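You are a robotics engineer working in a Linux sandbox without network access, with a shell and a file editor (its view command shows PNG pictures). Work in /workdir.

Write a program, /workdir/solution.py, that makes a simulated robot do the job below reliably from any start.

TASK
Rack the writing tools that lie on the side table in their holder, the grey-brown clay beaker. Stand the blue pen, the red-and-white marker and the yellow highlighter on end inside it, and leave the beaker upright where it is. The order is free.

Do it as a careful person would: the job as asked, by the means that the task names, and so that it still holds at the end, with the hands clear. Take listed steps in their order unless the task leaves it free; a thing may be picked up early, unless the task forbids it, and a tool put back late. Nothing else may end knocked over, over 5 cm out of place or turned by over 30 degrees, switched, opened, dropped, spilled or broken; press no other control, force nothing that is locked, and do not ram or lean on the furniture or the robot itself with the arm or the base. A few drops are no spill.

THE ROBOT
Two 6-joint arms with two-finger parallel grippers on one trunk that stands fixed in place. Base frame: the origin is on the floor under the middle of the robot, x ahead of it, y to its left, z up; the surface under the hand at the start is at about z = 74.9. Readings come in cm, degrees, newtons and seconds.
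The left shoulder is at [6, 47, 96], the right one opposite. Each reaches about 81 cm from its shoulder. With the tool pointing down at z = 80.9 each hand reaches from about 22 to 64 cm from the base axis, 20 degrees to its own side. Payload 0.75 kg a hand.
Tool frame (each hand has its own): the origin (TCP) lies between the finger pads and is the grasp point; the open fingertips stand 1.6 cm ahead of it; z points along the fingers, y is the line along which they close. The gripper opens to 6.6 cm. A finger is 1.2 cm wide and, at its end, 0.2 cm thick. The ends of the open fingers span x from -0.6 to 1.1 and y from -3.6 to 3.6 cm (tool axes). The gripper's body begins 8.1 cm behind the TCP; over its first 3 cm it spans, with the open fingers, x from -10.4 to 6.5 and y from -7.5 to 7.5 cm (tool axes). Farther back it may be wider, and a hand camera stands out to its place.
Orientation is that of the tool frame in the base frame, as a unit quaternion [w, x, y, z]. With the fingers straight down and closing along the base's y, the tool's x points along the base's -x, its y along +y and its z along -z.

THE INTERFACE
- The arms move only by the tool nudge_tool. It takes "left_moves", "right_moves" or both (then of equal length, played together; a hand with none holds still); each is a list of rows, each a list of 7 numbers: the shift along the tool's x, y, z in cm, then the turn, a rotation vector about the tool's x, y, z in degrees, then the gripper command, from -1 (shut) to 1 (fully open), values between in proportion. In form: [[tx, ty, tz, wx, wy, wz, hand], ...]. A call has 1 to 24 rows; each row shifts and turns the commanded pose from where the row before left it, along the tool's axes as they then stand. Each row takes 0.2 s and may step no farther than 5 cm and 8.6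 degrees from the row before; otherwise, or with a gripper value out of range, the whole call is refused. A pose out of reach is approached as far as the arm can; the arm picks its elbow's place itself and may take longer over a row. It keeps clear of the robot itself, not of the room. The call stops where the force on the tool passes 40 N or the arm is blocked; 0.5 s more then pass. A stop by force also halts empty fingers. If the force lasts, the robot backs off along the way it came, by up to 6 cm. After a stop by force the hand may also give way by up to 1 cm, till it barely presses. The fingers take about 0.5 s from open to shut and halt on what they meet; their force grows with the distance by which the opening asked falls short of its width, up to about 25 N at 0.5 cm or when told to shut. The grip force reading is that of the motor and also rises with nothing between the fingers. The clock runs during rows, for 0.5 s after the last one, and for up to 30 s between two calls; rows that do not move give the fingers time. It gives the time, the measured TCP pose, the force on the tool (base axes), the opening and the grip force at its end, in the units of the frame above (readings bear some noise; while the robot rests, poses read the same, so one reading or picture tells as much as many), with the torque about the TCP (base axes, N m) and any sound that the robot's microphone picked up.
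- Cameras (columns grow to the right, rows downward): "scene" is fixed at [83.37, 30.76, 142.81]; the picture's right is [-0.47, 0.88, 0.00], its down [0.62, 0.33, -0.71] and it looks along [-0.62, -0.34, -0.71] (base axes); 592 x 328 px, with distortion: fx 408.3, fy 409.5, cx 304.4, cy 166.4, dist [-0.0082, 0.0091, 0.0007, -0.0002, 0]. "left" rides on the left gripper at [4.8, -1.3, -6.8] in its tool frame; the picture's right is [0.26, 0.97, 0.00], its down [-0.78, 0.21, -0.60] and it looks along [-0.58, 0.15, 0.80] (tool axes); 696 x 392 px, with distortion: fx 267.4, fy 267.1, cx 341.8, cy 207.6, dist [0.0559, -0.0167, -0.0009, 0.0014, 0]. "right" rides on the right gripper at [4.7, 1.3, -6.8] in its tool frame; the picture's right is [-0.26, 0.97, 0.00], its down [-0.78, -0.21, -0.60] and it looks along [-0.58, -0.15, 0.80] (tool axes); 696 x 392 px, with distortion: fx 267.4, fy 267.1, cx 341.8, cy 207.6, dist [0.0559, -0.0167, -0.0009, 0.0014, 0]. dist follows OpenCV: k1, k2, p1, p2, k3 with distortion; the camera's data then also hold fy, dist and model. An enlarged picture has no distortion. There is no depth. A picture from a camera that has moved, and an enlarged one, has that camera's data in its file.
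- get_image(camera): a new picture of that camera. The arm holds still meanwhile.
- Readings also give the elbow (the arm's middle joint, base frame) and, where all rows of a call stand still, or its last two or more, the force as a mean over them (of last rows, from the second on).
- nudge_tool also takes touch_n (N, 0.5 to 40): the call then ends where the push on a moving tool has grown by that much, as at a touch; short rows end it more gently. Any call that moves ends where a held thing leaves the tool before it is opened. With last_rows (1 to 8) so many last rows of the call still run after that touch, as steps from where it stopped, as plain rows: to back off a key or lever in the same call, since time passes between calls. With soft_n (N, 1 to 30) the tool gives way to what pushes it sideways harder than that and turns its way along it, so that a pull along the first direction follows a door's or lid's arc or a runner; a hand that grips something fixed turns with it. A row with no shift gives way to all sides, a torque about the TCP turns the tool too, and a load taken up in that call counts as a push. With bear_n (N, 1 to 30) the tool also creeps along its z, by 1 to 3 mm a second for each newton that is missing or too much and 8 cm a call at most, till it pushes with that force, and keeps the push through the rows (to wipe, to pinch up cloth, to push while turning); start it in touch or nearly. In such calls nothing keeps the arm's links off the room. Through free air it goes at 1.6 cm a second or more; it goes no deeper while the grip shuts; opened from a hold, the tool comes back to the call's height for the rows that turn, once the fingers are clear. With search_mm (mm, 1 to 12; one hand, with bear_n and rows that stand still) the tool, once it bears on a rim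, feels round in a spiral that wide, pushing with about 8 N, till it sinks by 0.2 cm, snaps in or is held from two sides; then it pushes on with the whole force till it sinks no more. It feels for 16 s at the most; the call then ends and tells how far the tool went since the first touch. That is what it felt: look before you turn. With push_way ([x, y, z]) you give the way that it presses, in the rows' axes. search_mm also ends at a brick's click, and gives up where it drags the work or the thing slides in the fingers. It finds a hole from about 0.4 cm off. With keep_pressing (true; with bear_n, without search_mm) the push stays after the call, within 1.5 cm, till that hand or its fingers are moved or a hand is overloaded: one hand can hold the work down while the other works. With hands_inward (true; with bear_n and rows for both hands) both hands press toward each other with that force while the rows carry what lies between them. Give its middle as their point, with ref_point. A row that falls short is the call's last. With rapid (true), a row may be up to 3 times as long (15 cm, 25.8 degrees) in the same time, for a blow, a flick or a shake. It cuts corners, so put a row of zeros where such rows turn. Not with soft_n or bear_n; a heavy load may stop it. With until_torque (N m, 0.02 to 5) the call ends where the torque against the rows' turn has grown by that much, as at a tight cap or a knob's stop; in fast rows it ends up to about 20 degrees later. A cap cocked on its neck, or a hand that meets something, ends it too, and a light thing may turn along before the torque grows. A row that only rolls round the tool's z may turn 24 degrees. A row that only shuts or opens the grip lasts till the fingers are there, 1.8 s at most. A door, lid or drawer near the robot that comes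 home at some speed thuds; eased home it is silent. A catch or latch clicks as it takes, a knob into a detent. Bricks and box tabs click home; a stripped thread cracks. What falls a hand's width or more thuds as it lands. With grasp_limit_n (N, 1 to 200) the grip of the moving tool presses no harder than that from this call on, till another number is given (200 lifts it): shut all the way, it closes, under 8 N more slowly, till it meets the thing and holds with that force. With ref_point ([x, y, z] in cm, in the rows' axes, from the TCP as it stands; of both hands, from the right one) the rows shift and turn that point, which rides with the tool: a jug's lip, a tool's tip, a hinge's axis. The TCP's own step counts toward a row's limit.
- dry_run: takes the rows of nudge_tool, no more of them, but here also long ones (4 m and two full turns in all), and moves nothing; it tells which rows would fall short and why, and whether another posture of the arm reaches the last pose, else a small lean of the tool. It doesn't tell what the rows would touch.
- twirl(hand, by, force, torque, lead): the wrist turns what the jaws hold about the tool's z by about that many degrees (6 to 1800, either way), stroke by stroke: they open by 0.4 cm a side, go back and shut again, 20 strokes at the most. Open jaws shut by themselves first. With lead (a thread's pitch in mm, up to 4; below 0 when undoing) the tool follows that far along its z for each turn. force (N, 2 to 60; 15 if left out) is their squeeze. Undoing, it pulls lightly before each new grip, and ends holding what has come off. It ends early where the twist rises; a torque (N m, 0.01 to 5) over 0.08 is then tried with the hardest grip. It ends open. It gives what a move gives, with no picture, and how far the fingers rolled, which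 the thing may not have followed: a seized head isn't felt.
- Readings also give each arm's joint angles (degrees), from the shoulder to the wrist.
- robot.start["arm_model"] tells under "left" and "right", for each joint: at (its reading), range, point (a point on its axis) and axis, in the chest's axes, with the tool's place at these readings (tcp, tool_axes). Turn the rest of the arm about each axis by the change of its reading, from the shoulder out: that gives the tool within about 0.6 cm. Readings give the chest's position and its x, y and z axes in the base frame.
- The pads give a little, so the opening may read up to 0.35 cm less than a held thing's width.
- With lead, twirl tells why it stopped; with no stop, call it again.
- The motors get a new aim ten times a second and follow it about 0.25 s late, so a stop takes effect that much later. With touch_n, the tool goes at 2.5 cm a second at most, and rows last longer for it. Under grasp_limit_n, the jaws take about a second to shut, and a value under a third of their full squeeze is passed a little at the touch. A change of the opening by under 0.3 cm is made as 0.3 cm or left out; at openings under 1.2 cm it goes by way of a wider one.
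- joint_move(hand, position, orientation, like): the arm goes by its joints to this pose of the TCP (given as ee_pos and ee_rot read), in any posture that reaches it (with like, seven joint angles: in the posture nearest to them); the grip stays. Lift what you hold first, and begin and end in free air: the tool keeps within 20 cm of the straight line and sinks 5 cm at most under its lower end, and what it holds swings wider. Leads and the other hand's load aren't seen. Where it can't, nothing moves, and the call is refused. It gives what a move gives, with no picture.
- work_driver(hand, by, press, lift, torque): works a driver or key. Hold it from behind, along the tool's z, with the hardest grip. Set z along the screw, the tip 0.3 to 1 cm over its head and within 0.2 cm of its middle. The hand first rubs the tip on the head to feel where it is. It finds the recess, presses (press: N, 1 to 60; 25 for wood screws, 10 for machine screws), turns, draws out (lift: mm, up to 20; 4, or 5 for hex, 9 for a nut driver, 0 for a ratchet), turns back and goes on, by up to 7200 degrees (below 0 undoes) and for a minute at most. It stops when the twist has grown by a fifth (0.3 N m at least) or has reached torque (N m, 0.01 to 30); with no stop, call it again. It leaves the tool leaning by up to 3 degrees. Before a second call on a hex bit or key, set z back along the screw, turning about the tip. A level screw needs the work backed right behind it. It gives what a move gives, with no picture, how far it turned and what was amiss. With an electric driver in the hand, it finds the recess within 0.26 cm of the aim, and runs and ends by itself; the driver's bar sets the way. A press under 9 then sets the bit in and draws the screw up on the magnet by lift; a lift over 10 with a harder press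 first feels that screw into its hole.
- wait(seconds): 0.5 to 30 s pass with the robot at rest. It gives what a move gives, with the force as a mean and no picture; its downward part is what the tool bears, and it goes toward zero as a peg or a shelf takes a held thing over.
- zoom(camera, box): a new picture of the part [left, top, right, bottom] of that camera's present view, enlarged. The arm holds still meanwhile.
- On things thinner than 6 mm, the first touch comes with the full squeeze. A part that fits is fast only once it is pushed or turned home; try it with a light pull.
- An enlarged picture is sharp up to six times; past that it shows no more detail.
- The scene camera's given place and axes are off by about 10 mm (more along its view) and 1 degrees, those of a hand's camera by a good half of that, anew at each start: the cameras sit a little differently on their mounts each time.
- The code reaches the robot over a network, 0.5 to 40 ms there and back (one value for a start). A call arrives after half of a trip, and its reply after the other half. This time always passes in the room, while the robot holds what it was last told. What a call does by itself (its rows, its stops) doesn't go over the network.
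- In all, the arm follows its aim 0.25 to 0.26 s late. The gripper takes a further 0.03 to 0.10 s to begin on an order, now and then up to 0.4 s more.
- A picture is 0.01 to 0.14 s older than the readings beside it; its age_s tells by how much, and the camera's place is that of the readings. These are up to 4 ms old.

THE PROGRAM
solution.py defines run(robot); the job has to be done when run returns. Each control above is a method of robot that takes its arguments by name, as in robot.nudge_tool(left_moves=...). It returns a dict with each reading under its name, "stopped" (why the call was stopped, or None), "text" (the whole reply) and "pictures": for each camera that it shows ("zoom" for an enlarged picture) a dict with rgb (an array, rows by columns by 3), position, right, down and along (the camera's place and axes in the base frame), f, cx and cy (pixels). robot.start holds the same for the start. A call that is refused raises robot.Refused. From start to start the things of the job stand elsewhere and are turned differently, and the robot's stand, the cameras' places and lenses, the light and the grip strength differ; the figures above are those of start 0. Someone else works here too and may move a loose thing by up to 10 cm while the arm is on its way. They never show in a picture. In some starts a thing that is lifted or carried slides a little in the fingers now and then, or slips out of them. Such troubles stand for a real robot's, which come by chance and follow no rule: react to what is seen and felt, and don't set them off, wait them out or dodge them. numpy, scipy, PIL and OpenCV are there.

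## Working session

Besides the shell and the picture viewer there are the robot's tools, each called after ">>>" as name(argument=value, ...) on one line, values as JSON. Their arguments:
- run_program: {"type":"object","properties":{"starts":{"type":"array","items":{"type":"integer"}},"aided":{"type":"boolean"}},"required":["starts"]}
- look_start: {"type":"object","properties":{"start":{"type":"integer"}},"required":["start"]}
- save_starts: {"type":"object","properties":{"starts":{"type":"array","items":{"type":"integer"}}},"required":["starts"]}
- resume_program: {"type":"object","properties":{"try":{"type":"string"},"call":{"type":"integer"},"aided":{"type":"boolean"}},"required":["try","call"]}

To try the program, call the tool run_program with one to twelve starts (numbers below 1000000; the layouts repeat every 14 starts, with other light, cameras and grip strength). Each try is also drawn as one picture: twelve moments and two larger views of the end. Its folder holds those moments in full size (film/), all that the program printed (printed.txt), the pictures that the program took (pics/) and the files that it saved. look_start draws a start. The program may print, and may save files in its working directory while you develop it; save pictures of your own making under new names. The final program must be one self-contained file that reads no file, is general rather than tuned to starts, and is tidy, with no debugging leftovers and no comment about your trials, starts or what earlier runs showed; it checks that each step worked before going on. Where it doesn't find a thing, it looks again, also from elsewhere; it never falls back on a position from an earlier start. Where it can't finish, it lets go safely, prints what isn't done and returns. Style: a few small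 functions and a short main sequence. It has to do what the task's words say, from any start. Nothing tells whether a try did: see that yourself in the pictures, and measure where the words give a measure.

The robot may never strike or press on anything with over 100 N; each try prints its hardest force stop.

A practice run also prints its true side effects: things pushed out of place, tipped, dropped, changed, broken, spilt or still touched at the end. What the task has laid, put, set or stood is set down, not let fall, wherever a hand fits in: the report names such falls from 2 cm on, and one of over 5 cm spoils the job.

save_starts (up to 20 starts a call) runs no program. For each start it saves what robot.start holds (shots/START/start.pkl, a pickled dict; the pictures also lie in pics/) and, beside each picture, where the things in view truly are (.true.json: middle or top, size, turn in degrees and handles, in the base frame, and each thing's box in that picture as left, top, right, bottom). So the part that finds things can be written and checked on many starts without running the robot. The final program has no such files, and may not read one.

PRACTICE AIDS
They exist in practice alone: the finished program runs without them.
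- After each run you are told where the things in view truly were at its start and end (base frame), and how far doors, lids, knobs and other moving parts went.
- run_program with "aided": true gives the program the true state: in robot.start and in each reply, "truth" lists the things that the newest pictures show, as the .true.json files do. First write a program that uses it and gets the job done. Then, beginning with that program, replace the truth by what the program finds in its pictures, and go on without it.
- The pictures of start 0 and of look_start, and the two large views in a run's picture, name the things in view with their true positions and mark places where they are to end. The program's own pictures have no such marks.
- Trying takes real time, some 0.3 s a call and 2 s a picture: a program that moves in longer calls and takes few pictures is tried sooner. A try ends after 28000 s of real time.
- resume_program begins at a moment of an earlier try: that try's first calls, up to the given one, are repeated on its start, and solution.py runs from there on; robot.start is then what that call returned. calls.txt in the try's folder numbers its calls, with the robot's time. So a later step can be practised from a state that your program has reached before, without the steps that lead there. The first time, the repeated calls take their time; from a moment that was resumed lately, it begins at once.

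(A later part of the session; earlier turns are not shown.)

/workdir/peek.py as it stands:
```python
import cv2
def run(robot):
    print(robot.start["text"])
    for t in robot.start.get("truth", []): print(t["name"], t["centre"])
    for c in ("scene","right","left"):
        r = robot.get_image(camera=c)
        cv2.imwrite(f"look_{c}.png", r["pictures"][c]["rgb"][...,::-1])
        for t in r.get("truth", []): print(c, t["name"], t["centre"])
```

>>> resume_program(try="023_start121", call=305, aided=true)

```text
start 121: the program ran to its end; ended at 245 s after 3 calls; force stops 0; side effects: pen was dropped, not set down; picture: runs/025_start121/film.png
truly, at the start (base frame, cm): pen middle [52.7, -17.1, 75.4], turned 94.0 degrees; clay beaker middle [62.8, -3.4, 79.6], turned -31.0 degrees; marker pen middle [35.8, -8.7, 75.8], turned -14.0 degrees; highlighter middle [52.9, 8.9, 75.7], turned 60.0 degrees; lid middle [60.9, -24.9, 101.2], turned -20.0 degrees; glass water bottle middle [60.9, -24.9, 88.3], turned -20.0 degrees
truly, at the end (base frame, cm): pen middle [61.8, -10.0, 75.4], turned -61.0 degrees; clay beaker middle [62.8, -3.4, 79.6], turned -31.0 degrees; marker pen middle [61.9, -5.0, 82.2], turned -152.0 degrees; highlighter middle [62.3, -1.6, 81.7], turned 98.0 degrees; lid middle [60.9, -24.9, 101.2], turned -20.0 degrees; glass water bottle middle [60.9, -24.9, 88.3], turned -20.0 degrees
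time_s: 244.5
left_ee_pos: [46.63, 18.84, 117.82]
left_ee_rot: [0.184, 0.459, 0.856, -0.152]
left_contact_force: [11.7, -6.0, 12.2]
left_torque: [0.17, 0.38, -0.09]
left_width: 6.55
left_grasp_force: 0.0
left_joint angles: [27.8, 17.7, 0.0, 47.2, 17.4, 93.1, -24.3]
left_elbow: [19.1, 40.09, 122.79]
right_ee_pos: [55.7, -1.55, 104.32]
right_ee_rot: [0.607, -0.198, 0.767, -0.06]
right_contact_force: [-0.8, 0.7, 5.2]
right_torque: [-0.1, 0.02, -0.39]
right_width: 0.0
right_grasp_force: 24.7
right_joint angles: [54.2, 37.9, 0.0, 64.8, -81.6, 44.2, 72.8]
right_elbow: [19.51, -28.21, 116.0]
right joints allow a turn about the tool's z of: [100.0, -240.0]
chest position: [-0.01, -0.01, 96.0]
chest axes: [[1.0, 0.0, 0.0], [0.0, 1.0, 0.0], [0.0, 0.0, 1.0]]
pen [61.8, -10.0, 75.4]
clay beaker [62.8, -3.4, 79.6]
marker pen [61.9, -5.0, 82.2]
highlighter [62.3, -1.6, 81.7]
lid [60.9, -24.9, 101.2]
glass water bottle [60.9, -24.9, 88.3]
scene pen [61.8, -10.0, 75.4]
scene clay beaker [62.8, -3.4, 79.6]
scene marker pen [61.9, -5.0, 82.2]
scene highlighter [62.3, -1.6, 81.7]
scene lid [60.9, -24.9, 101.2]
scene glass water bottle [60.9, -24.9, 88.3]
right pen [61.8, -10.0, 75.4]
right clay beaker [62.8, -3.4, 79.6]
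right marker pen [61.9, -5.0, 82.2]
right highlighter [62.3, -1.6, 81.7]
right lid [60.9, -24.9, 101.2]
right glass water bottle [60.9, -24.9, 88.3]
left pen [61.8, -10.0, 75.4]
left clay beaker [62.8, -3.4, 79.6]
left marker pen [61.9, -5.0, 82.2]
left highlighter [62.3, -1.6, 81.7]
left lid [60.9, -24.9, 101.2]
left glass water bottle [60.9, -24.9, 88.3]
```

```bash
cd /workdir && cp solution.py peek.py && cp final_022.py solution.py && md5sum solution.py
```

```text
50546067cdd151d31fb6f77dfdf46ac1  solution.py
```

```bash
cd /workdir && ls runs/024_start121; python3 -c "
import cv2,numpy as np
ims=[cv2.resize(cv2.imread(f'runs/024_start121/look_{c}.png'),(928,522)) for c in ('right','left')]
im=np.vstack(ims); im=(255*(im/255.)**.6).astype('uint8'); cv2.imwrite('pics/slip121.png',im)"; grep -h -i -E "width|gripped|picked" runs/021_start*/out.txt | head -30; grep -n "# dev" src/d_job.py | head -40
```

```text
calls.txt
film
film.png
look_left.png
look_right.png
look_scene.png
pics
printed.txt
solution.py
66:            say("  travel", arm.side, "spread", spread, "steps", len(path), at_ends)  # dev
86:        say("  way0", np.array([(lambda t, a, _: t + a @ arm.grip.pose.mean(0))(*arm.forward(q)) for q in path[::len(path) // 8 + 1]]).round())  # dev
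88:        say("  way1", np.array([(lambda t, a, _: t + a @ arm.grip.pose.mean(0))(*arm.forward(q)) for q in path[::len(path) // 8 + 1]]).round())  # dev
139:    say("  beaker", room.poses[BEAKER][0], [v.camera for v in wholes], np.array(feet) - room.poses[BEAKER][0])  # dev
149:            note("notice", [view], thing, pose, was=score, now=table_score(thing, view, pose[None])[0], gap=gap)  # dev
174:        say("  verdict", pen.name, "standing", standing, "lying", lying)  # dev
189:    [note("pose", [], thing, pose, rel=pose - beaker[0]) for thing, pose in room.poses.items()]  # dev
195:    [note("locate", [view], thing, pose, score=score) for view, (score, pose) in zip(views, found)]  # dev
355:    note("hover", [view], pen, seen, score=score, shift=seen - planned)  # dev
380:        note("hover", [view], pen, seen, score=score, off=tcp - arm.tcp)  # dev
396:    say("  touch", arm.tcp - tcp, "sink", sink)  # dev
445:        say("  off gate", arm.held_pose()[1] - gate, angle(axis_of(arm.held_pose()), direction))  # dev
454:    say(" rack", pen.name, standing - room.poses[BEAKER][0], "gate", gate - room.poses[BEAKER][0], "above", above)  # dev
461:    say("  bottom", arm.held_pose() - standing)  # dev
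462:    note("release", [View(room.robot, c).closer(room.poses[BEAKER][1], 12) for c in ("scene", arm.other.side)], pen, arm.held_pose(), rel=arm.held_pose() - room.poses[BEAKER][0])  # dev
468:    note("left", [View(room.robot, c).closer(room.poses[BEAKER][1], 12) for c in ("scene", arm.other.side)], pen, room.poses[pen])  # dev
500:    say(" lay down", lying, roll)  # dev
513:    say("== pick", pen.name, arm.side, "order", way[0].order, "lean", 90 - angle(axis_of(way[0].pose), Z), way[0].pose[0], "roll", way[1], _)  # dev
```

View /workdir/pics/slip121.png

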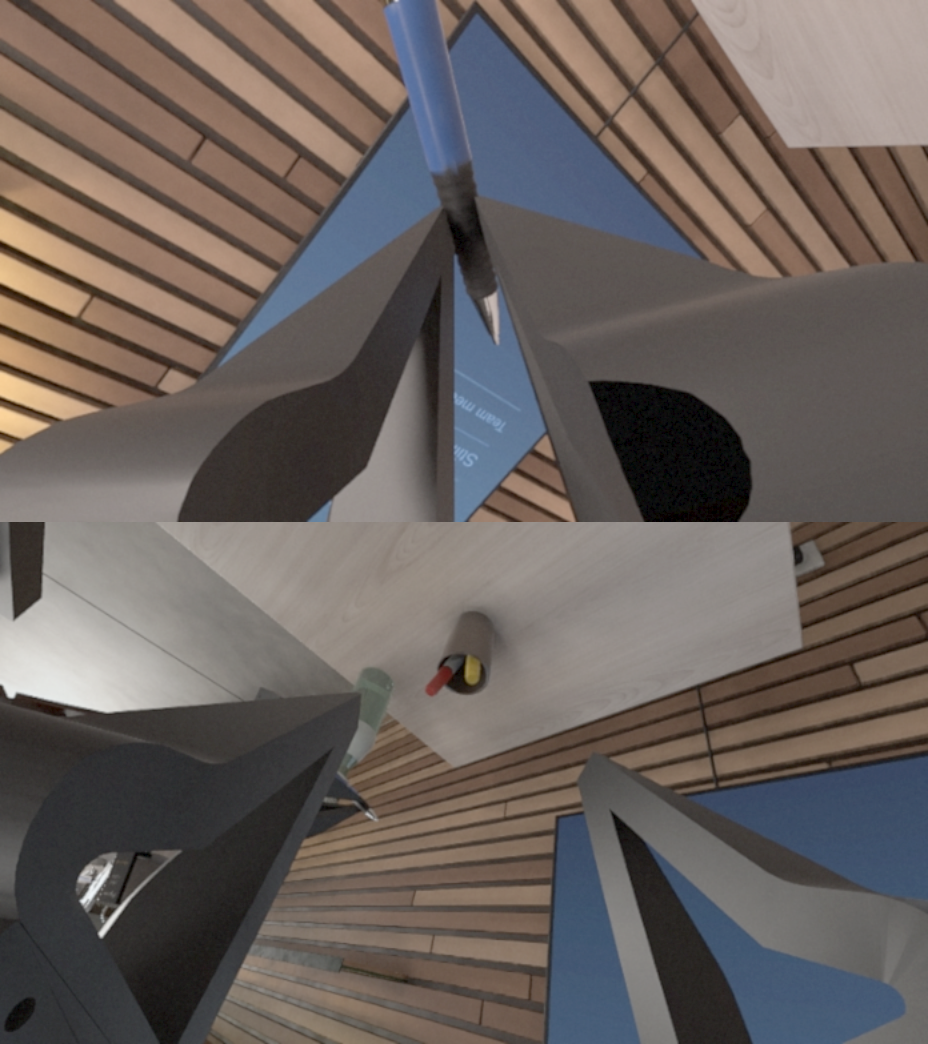

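```bash
cd /workdir && for d in runs/0{08,09,10,11,12,13,14,15,16,17,18,21,22,23}_*; do [ -f $d/printed.txt ] && s=$(grep -o -E "the [a-z]+ slipped out" $d/printed.txt | awk '{printf "%s ", $2}') && [ -n "$s" ] && echo "$d: $s"; done; ls -d runs/0{08,09,10,11,12,13,14,15,16,17,18,21,22,23}_* | wc -l; grep -h -B3 -A1 "slipped out" runs/0{16,17,18,21}_*/out.txt | cut -c1-200 | head -120
```

```text
runs/008_start0: highlighter highlighter 
runs/008_start5: highlighter 
runs/011_start0: pen 
runs/011_start5: highlighter 
runs/011_start8: highlighter 
runs/013_start10: pen 
runs/013_start12: marker 
runs/013_start14: marker 
runs/013_start5: highlighter 
runs/013_start8: highlighter pen 
runs/013_start9: marker 
runs/016_start0: marker marker 
runs/016_start12: highlighter 
runs/016_start5: highlighter marker 
runs/017_start42: highlighter 
runs/018_start52: marker 
runs/018_start57: highlighter 
runs/021_start64: highlighter marker marker 
runs/021_start66: marker pen 
runs/023_start112: pen pen 
runs/023_start115: pen pen 
runs/023_start121: highlighter pen pen 
129
  116    move left [34.4,7.3,76.7] err [-0.1,-0.2,0.5] F 6.30 w 2.21 q [48,34,108,47,20,124]
  117    move left [34.5,7.3,76.7] err [0.0,-0.2,0.5] F 5.90 w 1.56 q [48,34,108,47,20,124]
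  119 !! TEXT stopped in row 5 (left hand): the held thing left the tool; the commanded pose is now the measured one
  119 !! Setback: the marker slipped out.
  120    move left [34.0,8.1,91.3] err [-0.2,0.2,-1.5] F -9.30 w 0.00 q [47,16,102,21,43,153]
--
  160    move left [32.8,8.9,76.7] err [0.0,-0.4,0.6] F 2.80 w 2.24 q [47,31,113,55,20,112]
  162    move left [33.0,9.0,76.8] err [0.2,-0.3,0.6] F 2.90 w 1.56 q [47,31,113,56,20,111]
  164 !! TEXT stopped in row 5 (left hand): the held thing left the tool; the commanded pose is now the measured one
  164 !! Setback: the marker slipped out.
  165    move left [32.2,9.7,91.6] err [-0.2,0.0,-1.2] F -8.60 w 0.00 q [47,12,107,24,42,147]
--
   43   way0 [[36.0,23.0,83.0],[36.0,20.0,88.0],[36.0,17.0,92.0],[37.0,14.0,97.0],[38.0,13.0,99.0],[41.0,13.0,98.0],[43.0,12.0,97.0]]
   43   way1 [[36.0,23.0,83.0],[36.0,19.0,85.0],[37.0,14.0,91.0],[40.0,5.0,91.0],[42.0,1.0,90.0],[41.0,7.0,96.0],[43.0,12.0,97.0]]
   47 !! TEXT stopped in row 6 (left hand): the held thing left the tool; the commanded pose is now the measured one
   47 !! Setback: the highlighter slipped out.
   48    move left [40.5,21.3,92.8] err [-0.2,0.1,-1.1] F -7.70 w 0.00 q [23,25,87,32,83,41]
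--
   38    move left [48.6,12.6,76.2] err [-0.2,-0.3,0.1] F 3.30 w 2.00 q [44,42,91,-35,32,-110]
   38    move left [48.6,12.6,76.2] err [-0.1,-0.2,0.2] F 4.00 w 1.47 q [44,42,91,-35,32,-110]
   41 !! TEXT stopped in row 5 (left hand): the held thing left the tool; the commanded pose is now the measured one
   41 !! Setback: the highlighter slipped out.
   42    move left [48.0,13.3,90.3] err [-0.2,0.3,-1.9] F -8.50 w 0.00 q [44,27,85,-22,53,-127]
--
  169   way0 [[31.0,-13.0,83.0],[33.0,-12.0,88.0],[35.0,-13.0,92.0],[38.0,-15.0,96.0],[41.0,-17.0,101.0],[45.0,-14.0,102.0],[51.0,-10.0,101.0],[57.0,-7.0,100.0]]
  169   way1 [[31.0,-13.0,83.0],[39.0,-12.0,83.0],[45.0,-12.0,83.0],[46.0,-13.0,89.0],[49.0,-14.0,94.0],[52.0,-12.0,94.0],[54.0,-11.0,99.0],[57.0,-7.0,100.0]]
  181 !! TEXT stopped in row 10 (right hand): the held thing left the tool; the commanded pose is now the measured one
  181 !! Setback: the marker slipped out.
  181   travel right spread 0.00 steps 14 [5.7,7.3]
--
   41   way0 [[40.0,17.0,83.0],[38.0,15.0,86.0],[35.0,11.0,90.0],[32.0,7.0,96.0],[28.0,2.0,105.0],[33.0,1.0,108.0],[51.0,8.0,98.0]]
   41   way1 [[40.0,17.0,83.0],[40.0,13.0,84.0],[39.0,8.0,85.0],[41.0,2.0,86.0],[46.0,-1.0,87.0],[46.0,-1.0,89.0],[51.0,7.0,98.0]]
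   43 !! TEXT stopped in row 1 (left hand): the held thing left the tool; the commanded pose is now the measured one
   43 !! Setback: the highlighter slipped out.
   45    move left [35.6,16.4,92.0] err [-0.2,0.1,-1.3] F -8.20 w 0.00 q [58,14,103,-30,61,-94]
--
  113    move left [32.2,-1.3,76.6] err [0.2,-0.3,0.3] F 2.00 w 2.16 q [61,55,58,0,68,-4]
  114    move left [32.2,-1.3,76.6] err [0.3,-0.3,0.3] F 3.50 w 1.89 q [61,55,58,0,68,-4]
  116 !! TEXT stopped in row 5 (left hand): the held thing left the tool; the commanded pose is now the measured one
  116 !! Setback: the marker slipped out.
  117    move left [31.6,-0.1,90.1] err [-0.2,0.2,-1.9] F -7.50 w 0.00 q [61,47,46,0,92,-4]
--
   39   way0 [[43.0,13.0,83.0],[44.0,12.0,87.0],[46.0,11.0,90.0],[47.0,10.0,93.0],[48.0,8.0,97.0],[50.0,7.0,97.0],[52.0,6.0,96.0],[54.0,4.0,96.0]]
   39   way1 [[43.0,13.0,83.0],[45.0,10.0,86.0],[46.0,10.0,89.0],[47.0,7.0,91.0],[48.0,4.0,94.0],[50.0,4.0,96.0],[52.0,6.0,96.0],[54.0,4.0,96.0]]
   44 !! TEXT stopped in row 14 (left hand): the held thing left the tool; the commanded pose is now the measured one
   44 !! Setback: the highlighter slipped out.
   45    move left [44.0,6.2,96.5] err [0.0,0.0,-1.9] F -8.50 w 0.00 q [60,39,58,-38,82,-37]
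--
   42   way0 [[45.0,14.0,83.0],[45.0,10.0,92.0],[44.0,6.0,103.0],[41.0,3.0,116.0],[42.0,3.0,108.0],[43.0,3.0,102.0],[45.0,3.0,97.0]]
   42   way1 [[45.0,14.0,83.0],[45.0,9.0,92.0],[46.0,-4.0,92.0],[46.0,-6.0,104.0],[48.0,-10.0,88.0],[47.0,-7.0,95.0],[45.0,3.0,97.0]]
   45 !! TEXT stopped in row 1 (left hand): the held thing left the tool; the commanded pose is now the measured one
   45 !! Setback: the highlighter slipped out.
   46    move left [39.9,13.6,91.3] err [-0.2,0.3,-1.3] F -8.40 w 0.00 q [54,21,94,-27,58,-105]
--
  146    move left [35.1,10.2,76.4] err [-0.2,-0.4,0.5] F 7.80 w 2.32 q [46,32,112,51,21,98]
  148    move left [35.1,10.2,76.4] err [-0.2,-0.4,0.5] F 4.00 w 1.58 q [46,32,112,51,21,97]
  150 !! TEXT stopped in row 5 (left hand): the held thing left the tool; the commanded pose is now the measured one
  150 !! Setback: the marker slipped out.
  151    move left [34.6,11.2,91.6] err [-0.2,0.2,-1.2] F -9.20 w 0.00 q [45,12,106,24,45,128]
--
  240    move right [33.8,2.7,75.5] err [0.2,0.0,0.0] F 3.40 w 2.15 q [55,46,85,34,32,97]
  241    move right [33.7,2.8,75.5] err [0.1,0.0,0.1] F 4.40 w 1.85 q [55,46,85,34,32,97]
  243 !! TEXT stopped in row 5 (right hand): the held thing left the tool; the commanded pose is now the measured one
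  243 !! Setback: the marker slipped out.
  244    move right [33.2,2.2,89.5] err [-0.3,-0.2,-1.9] F -9.40 w 0.00 q [55,31,80,22,52,113]
--
  109    move right [31.4,-1.0,75.9] err [0.1,0.0,0.4] F 3.40 w 2.17 q [53,45,82,23,47,101]
  110    move right [31.4,-1.0,75.9] err [0.1,0.0,0.4] F 4.20 w 1.92 q [53,45,82,22,47,101]
  112 !! TEXT stopped in row 5 (right hand): the held thing left the tool; the commanded pose is now the measured one
  112 !! Setback: the marker slipped out.
  114    move right [30.7,-1.7,90.1] err [-0.2,-0.2,-1.7] F -8.70 w 0.00 q [53,33,74,18,69,110]
--
  222   way0 [[43.0,-3.0,84.0],[42.0,1.0,88.0],[40.0,4.0,93.0],[38.0,7.0,97.0],[39.0,10.0,98.0],[41.0,12.0,99.0],[44.0,15.0,100.0]]
  222   way1 [[43.0,-3.0,84.0],[42.0,1.0,88.0],[40.0,4.0,91.0],[38.0,7.0,97.0],[43.0,10.0,94.0],[44.0,12.0,97.0],[44.0,15.0,100.0]]
  227 !! TEXT stopped in row 11 (left hand): the held thing left the tool; the commanded pose is now the measured one
  227 !! Setback: the pen slipped out.
  228    move left [39.1,-2.2,94.6] err [0.0,0.1,-2.9] F -8.80 w 0.00 q [64,47,42,-24,83,-58]
```

>>> run_program(starts=[122,123,124,125,128,129,130,131,132,133,134,135])

```text
start 122: the program ran to its end; ended at 263 s after 310 calls; force stops 0; side effects: none; picture: runs/026_start122/film.png
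truly, at the start (base frame, cm): pen middle [42.8, -3.1, 75.4], turned 29.0 degrees; clay beaker middle [49.3, 15.1, 79.6], turned 104.0 degrees; marker pen middle [31.1, 2.0, 75.8], turned -67.0 degrees; highlighter middle [40.2, 25.0, 75.7], turned 170.0 degrees; lid middle [55.9, -5.7, 101.2], turned -20.0 degrees; glass water bottle middle [55.9, -5.7, 88.3], turned -20.0 degrees
truly, at the end (base frame, cm): pen middle [49.4, 14.2, 81.7], turned 117.0 degrees; clay beaker middle [49.3, 15.2, 79.6], turned 103.0 degrees; marker pen middle [49.7, 16.7, 82.3], turned -14.0 degrees; highlighter middle [50.7, 14.3, 81.6], turned -11.0 degrees; lid middle [55.9, -5.7, 101.2], turned -20.0 degrees; glass water bottle middle [55.9, -5.7, 88.3], turned -20.0 degrees
The pen, the marker and the highlighter stand in the beaker.

start 123: the program ran to its end; ended at 334 s after 446 calls; force stops 0; side effects: none; picture: runs/026_start123/film.png
truly, at the start (base frame, cm): pen middle [45.5, -8.2, 75.4], turned 18.0 degrees; clay beaker middle [46.1, 0.2, 79.6], turned 176.0 degrees; marker pen middle [32.5, 4.7, 75.8], turned -39.0 degrees; highlighter middle [41.7, 17.6, 75.7], turned 24.0 degrees; lid middle [60.9, -23.7, 101.2], turned -20.0 degrees; glass water bottle middle [60.9, -23.7, 88.3], turned -20.0 degrees
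truly, at the end (base frame, cm): pen middle [44.7, 1.2, 81.8], turned -88.0 degrees; clay beaker middle [46.1, 0.2, 79.6], turned 176.0 degrees; marker pen middle [46.0, -2.1, 82.3], turned -94.0 degrees; highlighter middle [46.5, 1.9, 81.6], turned -106.0 degrees; lid middle [60.9, -23.7, 101.2], turned -20.0 degrees
Setback: the highlighter met something on its way into the beaker.
The pen, the marker and the highlighter stand in the beaker.

start 124: the program ran to its end; ended at 222 s after 295 calls; force stops 0; side effects: none; picture: runs/026_start124/film.png
truly, at the start (base frame, cm): pen middle [39.9, -6.9, 75.4], turned 71.0 degrees; clay beaker middle [43.7, 10.5, 79.6], turned 136.0 degrees; marker pen middle [25.3, 8.7, 75.8], turned -70.0 degrees; highlighter middle [36.9, 22.4, 75.7], turned -135.0 degrees; lid middle [55.9, -5.4, 101.2], turned -20.0 degrees; glass water bottle middle [55.9, -5.4, 88.3], turned -20.0 degrees
truly, at the end (base frame, cm): pen middle [42.9, 8.5, 82.4], turned 53.0 degrees; clay beaker middle [43.7, 10.5, 79.6], turned 136.0 degrees; marker pen middle [42.5, 11.4, 82.3], turned 60.0 degrees; highlighter middle [44.8, 12.1, 81.7], turned -108.0 degrees; lid middle [55.9, -5.4, 101.2], turned -20.0 degrees; glass water bottle middle [55.9, -5.4, 88.3], turned -20.0 degrees
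The pen, the marker and the highlighter stand in the beaker.

start 125: the program ran to its end; ended at 274 s after 336 calls; force stops 0; side effects: none; picture: runs/026_start125/film.png
truly, at the start (base frame, cm): pen middle [47.0, -12.5, 75.4], turned 1.0 degrees; clay beaker middle [44.1, 3.0, 79.6], turned 177.0 degrees; marker pen middle [31.1, -2.5, 75.8], turned -99.0 degrees; highlighter middle [43.3, 14.5, 75.7], turned 1.0 degrees; lid middle [60.9, -13.9, 101.2], turned -20.0 degrees; glass water bottle middle [60.9, -13.9, 88.3], turned -20.0 degrees
truly, at the end (base frame, cm): pen middle [46.5, 2.5, 82.6], turned 168.0 degrees; clay beaker middle [44.1, 3.0, 79.6], turned 177.0 degrees; marker pen middle [42.9, 1.4, 82.3], turned -165.0 degrees; highlighter middle [44.6, 4.7, 81.6], turned -114.0 degrees; lid middle [60.9, -13.9, 101.2], turned -20.0 degrees
The pen, the marker and the highlighter stand in the beaker.

start 128: the program ran to its end; ended at 243 s after 312 calls; force stops 0; side effects: none; picture: runs/026_start128/film.png
truly, at the start (base frame, cm): pen middle [48.5, -18.4, 75.4], turned -74.0 degrees; clay beaker middle [49.6, 4.5, 79.6], turned 125.0 degrees; marker pen middle [40.0, -2.5, 75.8], turned -98.0 degrees; highlighter middle [62.4, 13.9, 75.7], turned -5.0 degrees; lid middle [69.5, -12.2, 101.2], turned -20.0 degrees; glass water bottle middle [69.5, -12.2, 88.3], turned -20.0 degrees
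truly, at the end (base frame, cm): pen middle [48.3, 2.4, 82.4], turned -69.0 degrees; clay beaker middle [49.6, 4.5, 79.6], turned 126.0 degrees; marker pen middle [49.8, 2.7, 82.3], turned 16.0 degrees; highlighter middle [48.9, 5.8, 81.6], turned -57.0 degrees; lid middle [69.5, -12.2, 101.2], turned -20.0 degrees
The pen, the marker and the highlighter stand in the beaker.

start 129: the program ran to its end; ended at 267 s after 309 calls; force stops 0; side effects: none; picture: runs/026_start129/film.png
truly, at the start (base frame, cm): pen middle [45.5, -11.0, 75.4], turned 53.0 degrees; clay beaker middle [49.6, 18.5, 79.6], turned -64.0 degrees; marker pen middle [43.4, 4.4, 75.8], turned -47.0 degrees; highlighter middle [35.7, 17.2, 75.7], turned -35.0 degrees; lid middle [65.9, -8.5, 101.2], turned -20.0 degrees; glass water bottle middle [65.9, -8.5, 88.3], turned -20.0 degrees
truly, at the end (base frame, cm): pen middle [48.6, 17.6, 81.8], turned 85.0 degrees; clay beaker middle [49.6, 18.5, 79.6], turned -63.0 degrees; marker pen middle [50.3, 20.1, 82.3], turned 26.0 degrees; highlighter middle [50.7, 17.5, 81.6], turned 149.0 degrees; lid middle [65.9, -8.5, 101.2], turned -20.0 degrees; glass water bottle middle [65.9, -8.5, 88.3], turned -20.0 degrees
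Setback: the highlighter is not seen over the beaker.
The pen, the marker and the highlighter stand in the beaker.

start 130: the program ran to its end; ended at 249 s after 328 calls; force stops 0; side effects: none; picture: runs/026_start130/film.png
truly, at the start (base frame, cm): pen middle [44.4, -28.3, 75.4], turned 63.0 degrees; clay beaker middle [62.7, -1.5, 79.6], turned 69.0 degrees; marker pen middle [35.6, 1.8, 75.8], turned -16.0 degrees; highlighter middle [33.1, 12.1, 75.7], turned -152.0 degrees; lid middle [65.2, -22.2, 101.2], turned -20.0 degrees; glass water bottle middle [65.2, -22.2, 88.3], turned -20.0 degrees
truly, at the end (base frame, cm): pen middle [62.2, -0.3, 81.8], turned 80.0 degrees; clay beaker middle [62.7, -1.5, 79.6], turned 69.0 degrees; marker pen middle [63.0, -2.7, 82.3], turned -6.0 degrees; highlighter middle [63.8, -0.1, 81.6], turned -146.0 degrees; lid middle [65.2, -22.2, 101.2], turned -20.0 degrees; glass water bottle middle [65.2, -22.2, 88.3], turned -20.0 degrees
Setback: the highlighter slipped out.
The pen, the marker and the highlighter stand in the beaker.

start 131: the program ran to its end; ended at 223 s after 308 calls; force stops 0; side effects: none; picture: runs/026_start131/film.png
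truly, at the start (base frame, cm): pen middle [50.2, -14.1, 75.4], turned 180.0 degrees; clay beaker middle [57.7, -5.5, 79.6], turned 147.0 degrees; marker pen middle [31.2, -11.9, 75.8], turned -92.0 degrees; highlighter middle [52.1, 10.8, 75.7], turned -15.0 degrees; lid middle [65.2, -22.2, 101.2], turned -20.0 degrees; glass water bottle middle [65.2, -22.2, 88.3], turned -20.0 degrees
truly, at the end (base frame, cm): pen middle [55.1, -5.3, 82.6], turned 141.0 degrees; clay beaker middle [57.7, -5.5, 79.6], turned 147.0 degrees; marker pen middle [57.8, -6.8, 82.3], turned 5.0 degrees; highlighter middle [57.5, -3.6, 81.7], turned -97.0 degrees; lid middle [65.2, -22.2, 101.2], turned -20.0 degrees; glass water bottle middle [65.2, -22.2, 88.3], turned -20.0 degrees
The pen, the marker and the highlighter stand in the beaker.

start 132: the program ran to its end; ended at 249 s after 305 calls; force stops 0; side effects: none; picture: runs/026_start132/film.png
truly, at the start (base frame, cm): pen middle [38.9, -2.8, 75.4], turned -47.0 degrees; clay beaker middle [61.9, 14.6, 79.6], turned -17.0 degrees; marker pen middle [41.4, 14.2, 75.8], turned -10.0 degrees; highlighter middle [50.0, 25.6, 75.7], turned 6.0 degrees; lid middle [65.9, -1.9, 101.2], turned -20.0 degrees; glass water bottle middle [65.9, -1.9, 88.3], turned -20.0 degrees
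truly, at the end (base frame, cm): pen middle [59.4, 14.5, 82.6], turned -55.0 degrees; clay beaker middle [61.9, 14.6, 79.6], turned -17.0 degrees; marker pen middle [62.7, 13.7, 82.3], turned 6.0 degrees; highlighter middle [61.7, 16.4, 81.7], turned -90.0 degrees; lid middle [65.9, -1.9, 101.2], turned -20.0 degrees; glass water bottle middle [65.9, -1.9, 88.3], turned -20.0 degrees
The pen, the marker and the highlighter stand in the beaker.

start 133: the program ran to its end; ended at 234 s after 309 calls; force stops 0; side effects: none; picture: runs/026_start133/film.png
truly, at the start (base frame, cm): pen middle [31.4, -14.0, 75.4], turned -73.0 degrees; clay beaker middle [55.8, -13.5, 79.6], turned -112.0 degrees; marker pen middle [41.6, -10.3, 75.8], turned 40.0 degrees; highlighter middle [39.5, 6.4, 75.7], turned -112.0 degrees; lid middle [55.9, -24.2, 101.2], turned -20.0 degrees; glass water bottle middle [55.9, -24.2, 88.3], turned -20.0 degrees
truly, at the end (base frame, cm): pen middle [54.6, -15.3, 82.2], turned -77.0 degrees; clay beaker middle [55.8, -13.5, 79.6], turned -112.0 degrees; marker pen middle [56.2, -12.1, 82.3], turned -34.0 degrees; highlighter middle [56.1, -15.2, 81.7], turned -76.0 degrees; lid middle [55.9, -24.2, 101.2], turned -20.0 degrees; glass water bottle middle [55.9, -24.2, 88.3], turned -20.0 degrees
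The pen, the marker and the highlighter stand in the beaker.

start 134: the program ran to its end; ended at 313 s after 414 calls; force stops 0; side effects: none; picture: runs/026_start134/film.png
truly, at the start (base frame, cm): pen middle [45.7, -24.9, 75.4], turned 144.0 degrees; clay beaker middle [47.1, 2.3, 79.6], turned -180.0 degrees; marker pen middle [34.7, 5.6, 75.8], turned -84.0 degrees; highlighter middle [45.0, 13.3, 75.7], turned -173.0 degrees; lid middle [62.7, -22.2, 101.2], turned -20.0 degrees; glass water bottle middle [62.7, -22.2, 88.3], turned -20.0 degrees
truly, at the end (base frame, cm): pen middle [46.5, 3.5, 81.9], turned 75.0 degrees; clay beaker middle [47.1, 2.3, 79.6], turned -179.0 degrees; marker pen middle [48.0, 4.0, 82.2], turned -161.0 degrees; highlighter middle [47.3, 0.7, 81.6], turned -97.0 degrees; lid middle [62.7, -22.2, 101.2], turned -20.0 degrees
Setback: the pen met something on its way into the beaker.
The pen, the marker and the highlighter stand in the beaker.

start 135: the program ran to its end; ended at 212 s after 297 calls; force stops 0; side effects: none; picture: runs/026_start135/film.png
truly, at the start (base frame, cm): pen middle [52.7, -17.1, 75.4], turned 94.0 degrees; clay beaker middle [62.8, -3.4, 79.6], turned -31.0 degrees; marker pen middle [35.8, -8.7, 75.8], turned -14.0 degrees; highlighter middle [52.9, 8.9, 75.7], turned 60.0 degrees; lid middle [60.9, -24.9, 101.2], turned -20.0 degrees; glass water bottle middle [60.9, -24.9, 88.3], turned -20.0 degrees
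truly, at the end (base frame, cm): pen middle [61.0, -3.6, 81.9], turned -127.0 degrees; clay beaker middle [62.8, -3.4, 79.6], turned -32.0 degrees; marker pen middle [63.1, -4.6, 82.0], turned -35.0 degrees; highlighter middle [63.5, -1.9, 81.6], turned 73.0 degrees; lid middle [60.9, -24.9, 101.2], turned -20.0 degrees; glass water bottle middle [60.9, -24.9, 88.3], turned -20.0 degrees
The pen, the marker and the highlighter stand in the beaker.
```

```bash
cd /workdir && ls runs/026_start123/film && python3 -c "
import cv2,glob,numpy as np
ims=[]
for d in sorted(glob.glob('runs/026_start*')):
    f=cv2.imread(d+'/film.png')[400:600,960:1280]
    f=cv2.resize((255*(f/255.)**.65).astype('uint8'),(480,300),interpolation=cv2.INTER_CUBIC)
    cv2.putText(f,d[-3:],(200,14),0,.5,(0,255,255),1);ims.append(f)
cv2.imwrite('pics/ends026.png',np.vstack([np.hstack(ims[i:i+3]) for i in range(0,12,3)]))"; md5sum solution.py final_022.py; cat runs/0{22,23,26}_start*/printed.txt | sort | uniq -c; grep -l "slipped" runs/0{22,23,26}_start*/printed.txt; grep -l "met something" runs/0{22,23,26}_start*/printed.txt; grep -n -E "open\(|pickle|imwrite|truth" solution.py
```

```text
00_0s.png
01_26s.png
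02_47s.png
03_69s.png
04_93s.png
05_118s.png
06_138s.png
07_163s.png
08_193s.png
09_239s.png
10_285s.png
11_334s.png
50546067cdd151d31fb6f77dfdf46ac1  solution.py
50546067cdd151d31fb6f77dfdf46ac1  final_022.py
      1 Not seen standing in the beaker: pen
      1 Setback: a pose is out of reach.
      1 Setback: the fingers missed the pen.
      1 Setback: the highlighter is not seen over the beaker.
      1 Setback: the highlighter met something on its way into the beaker.
      2 Setback: the highlighter slipped out.
      1 Setback: the marker is not where it was.
      1 Setback: the marker met something on its way into the beaker.
     15 Setback: the pen cannot be reached.
      1 Setback: the pen does not come to rest over the beaker.
      3 Setback: the pen met something on its way into the beaker.
      6 Setback: the pen slipped out.
     35 The pen, the marker and the highlighter stand in the beaker.
runs/023_start112/printed.txt
runs/023_start115/printed.txt
runs/023_start121/printed.txt
runs/026_start130/printed.txt
runs/022_start107/printed.txt
runs/022_start111/printed.txt
runs/023_start117/printed.txt
runs/026_start123/printed.txt
runs/026_start134/printed.txt
```

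View /workdir/pics/ends026.png

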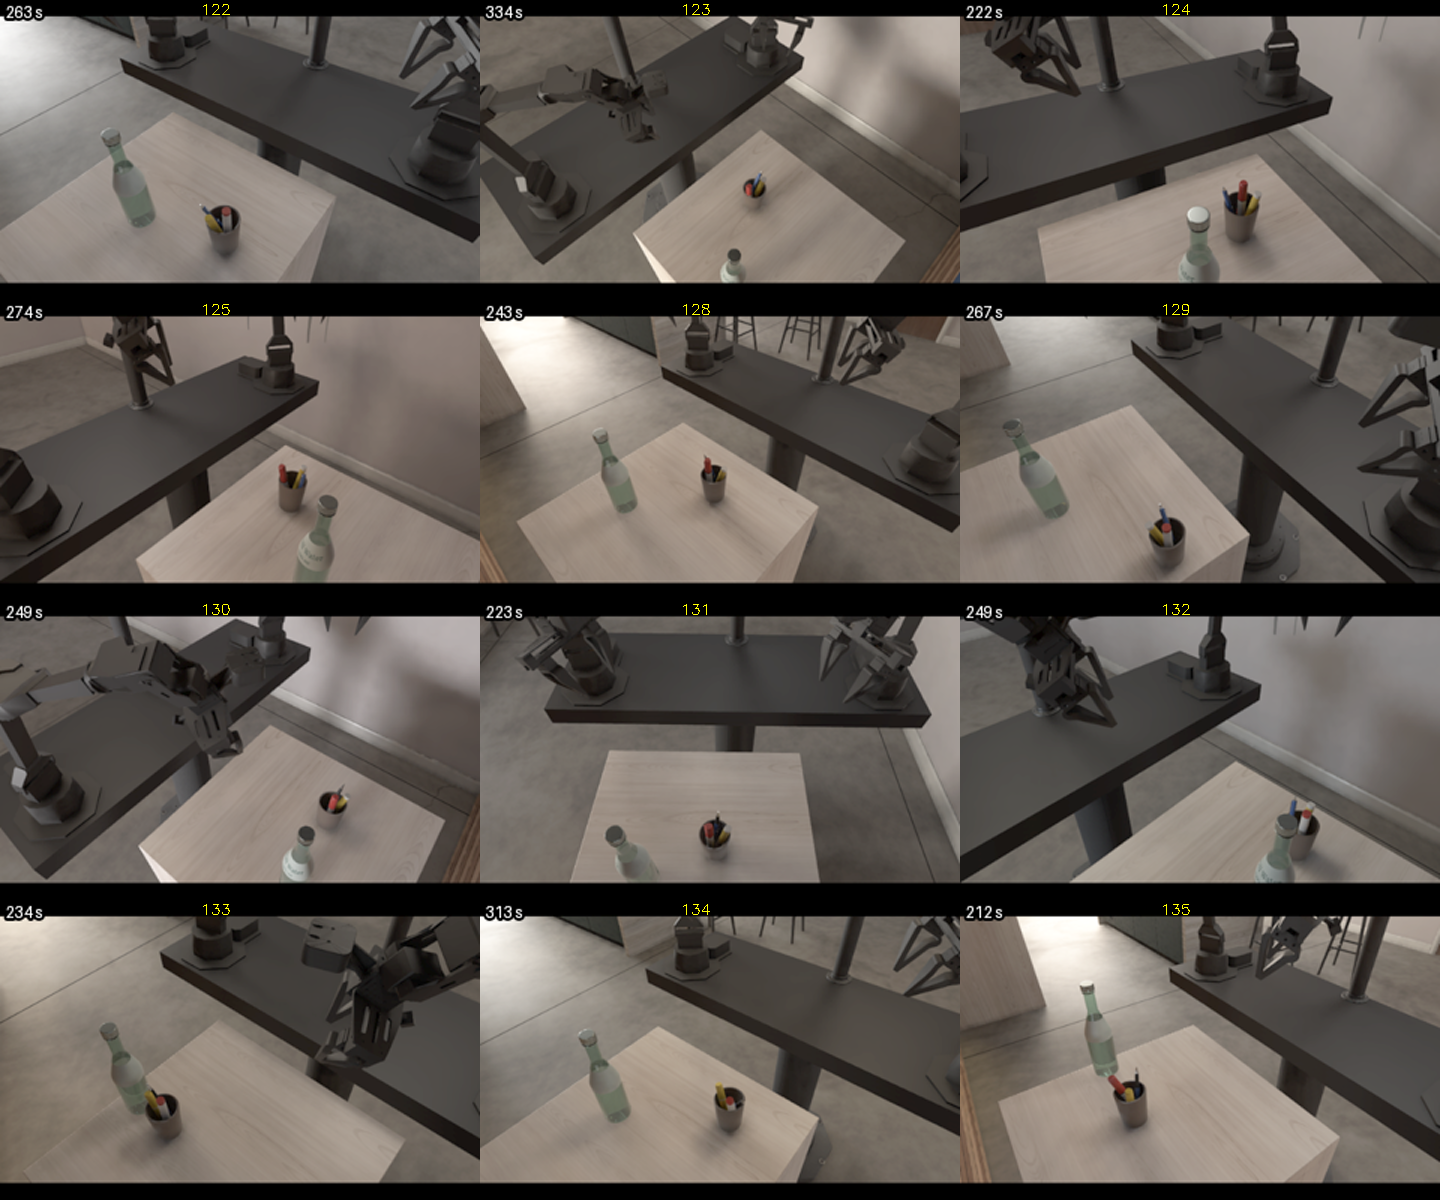

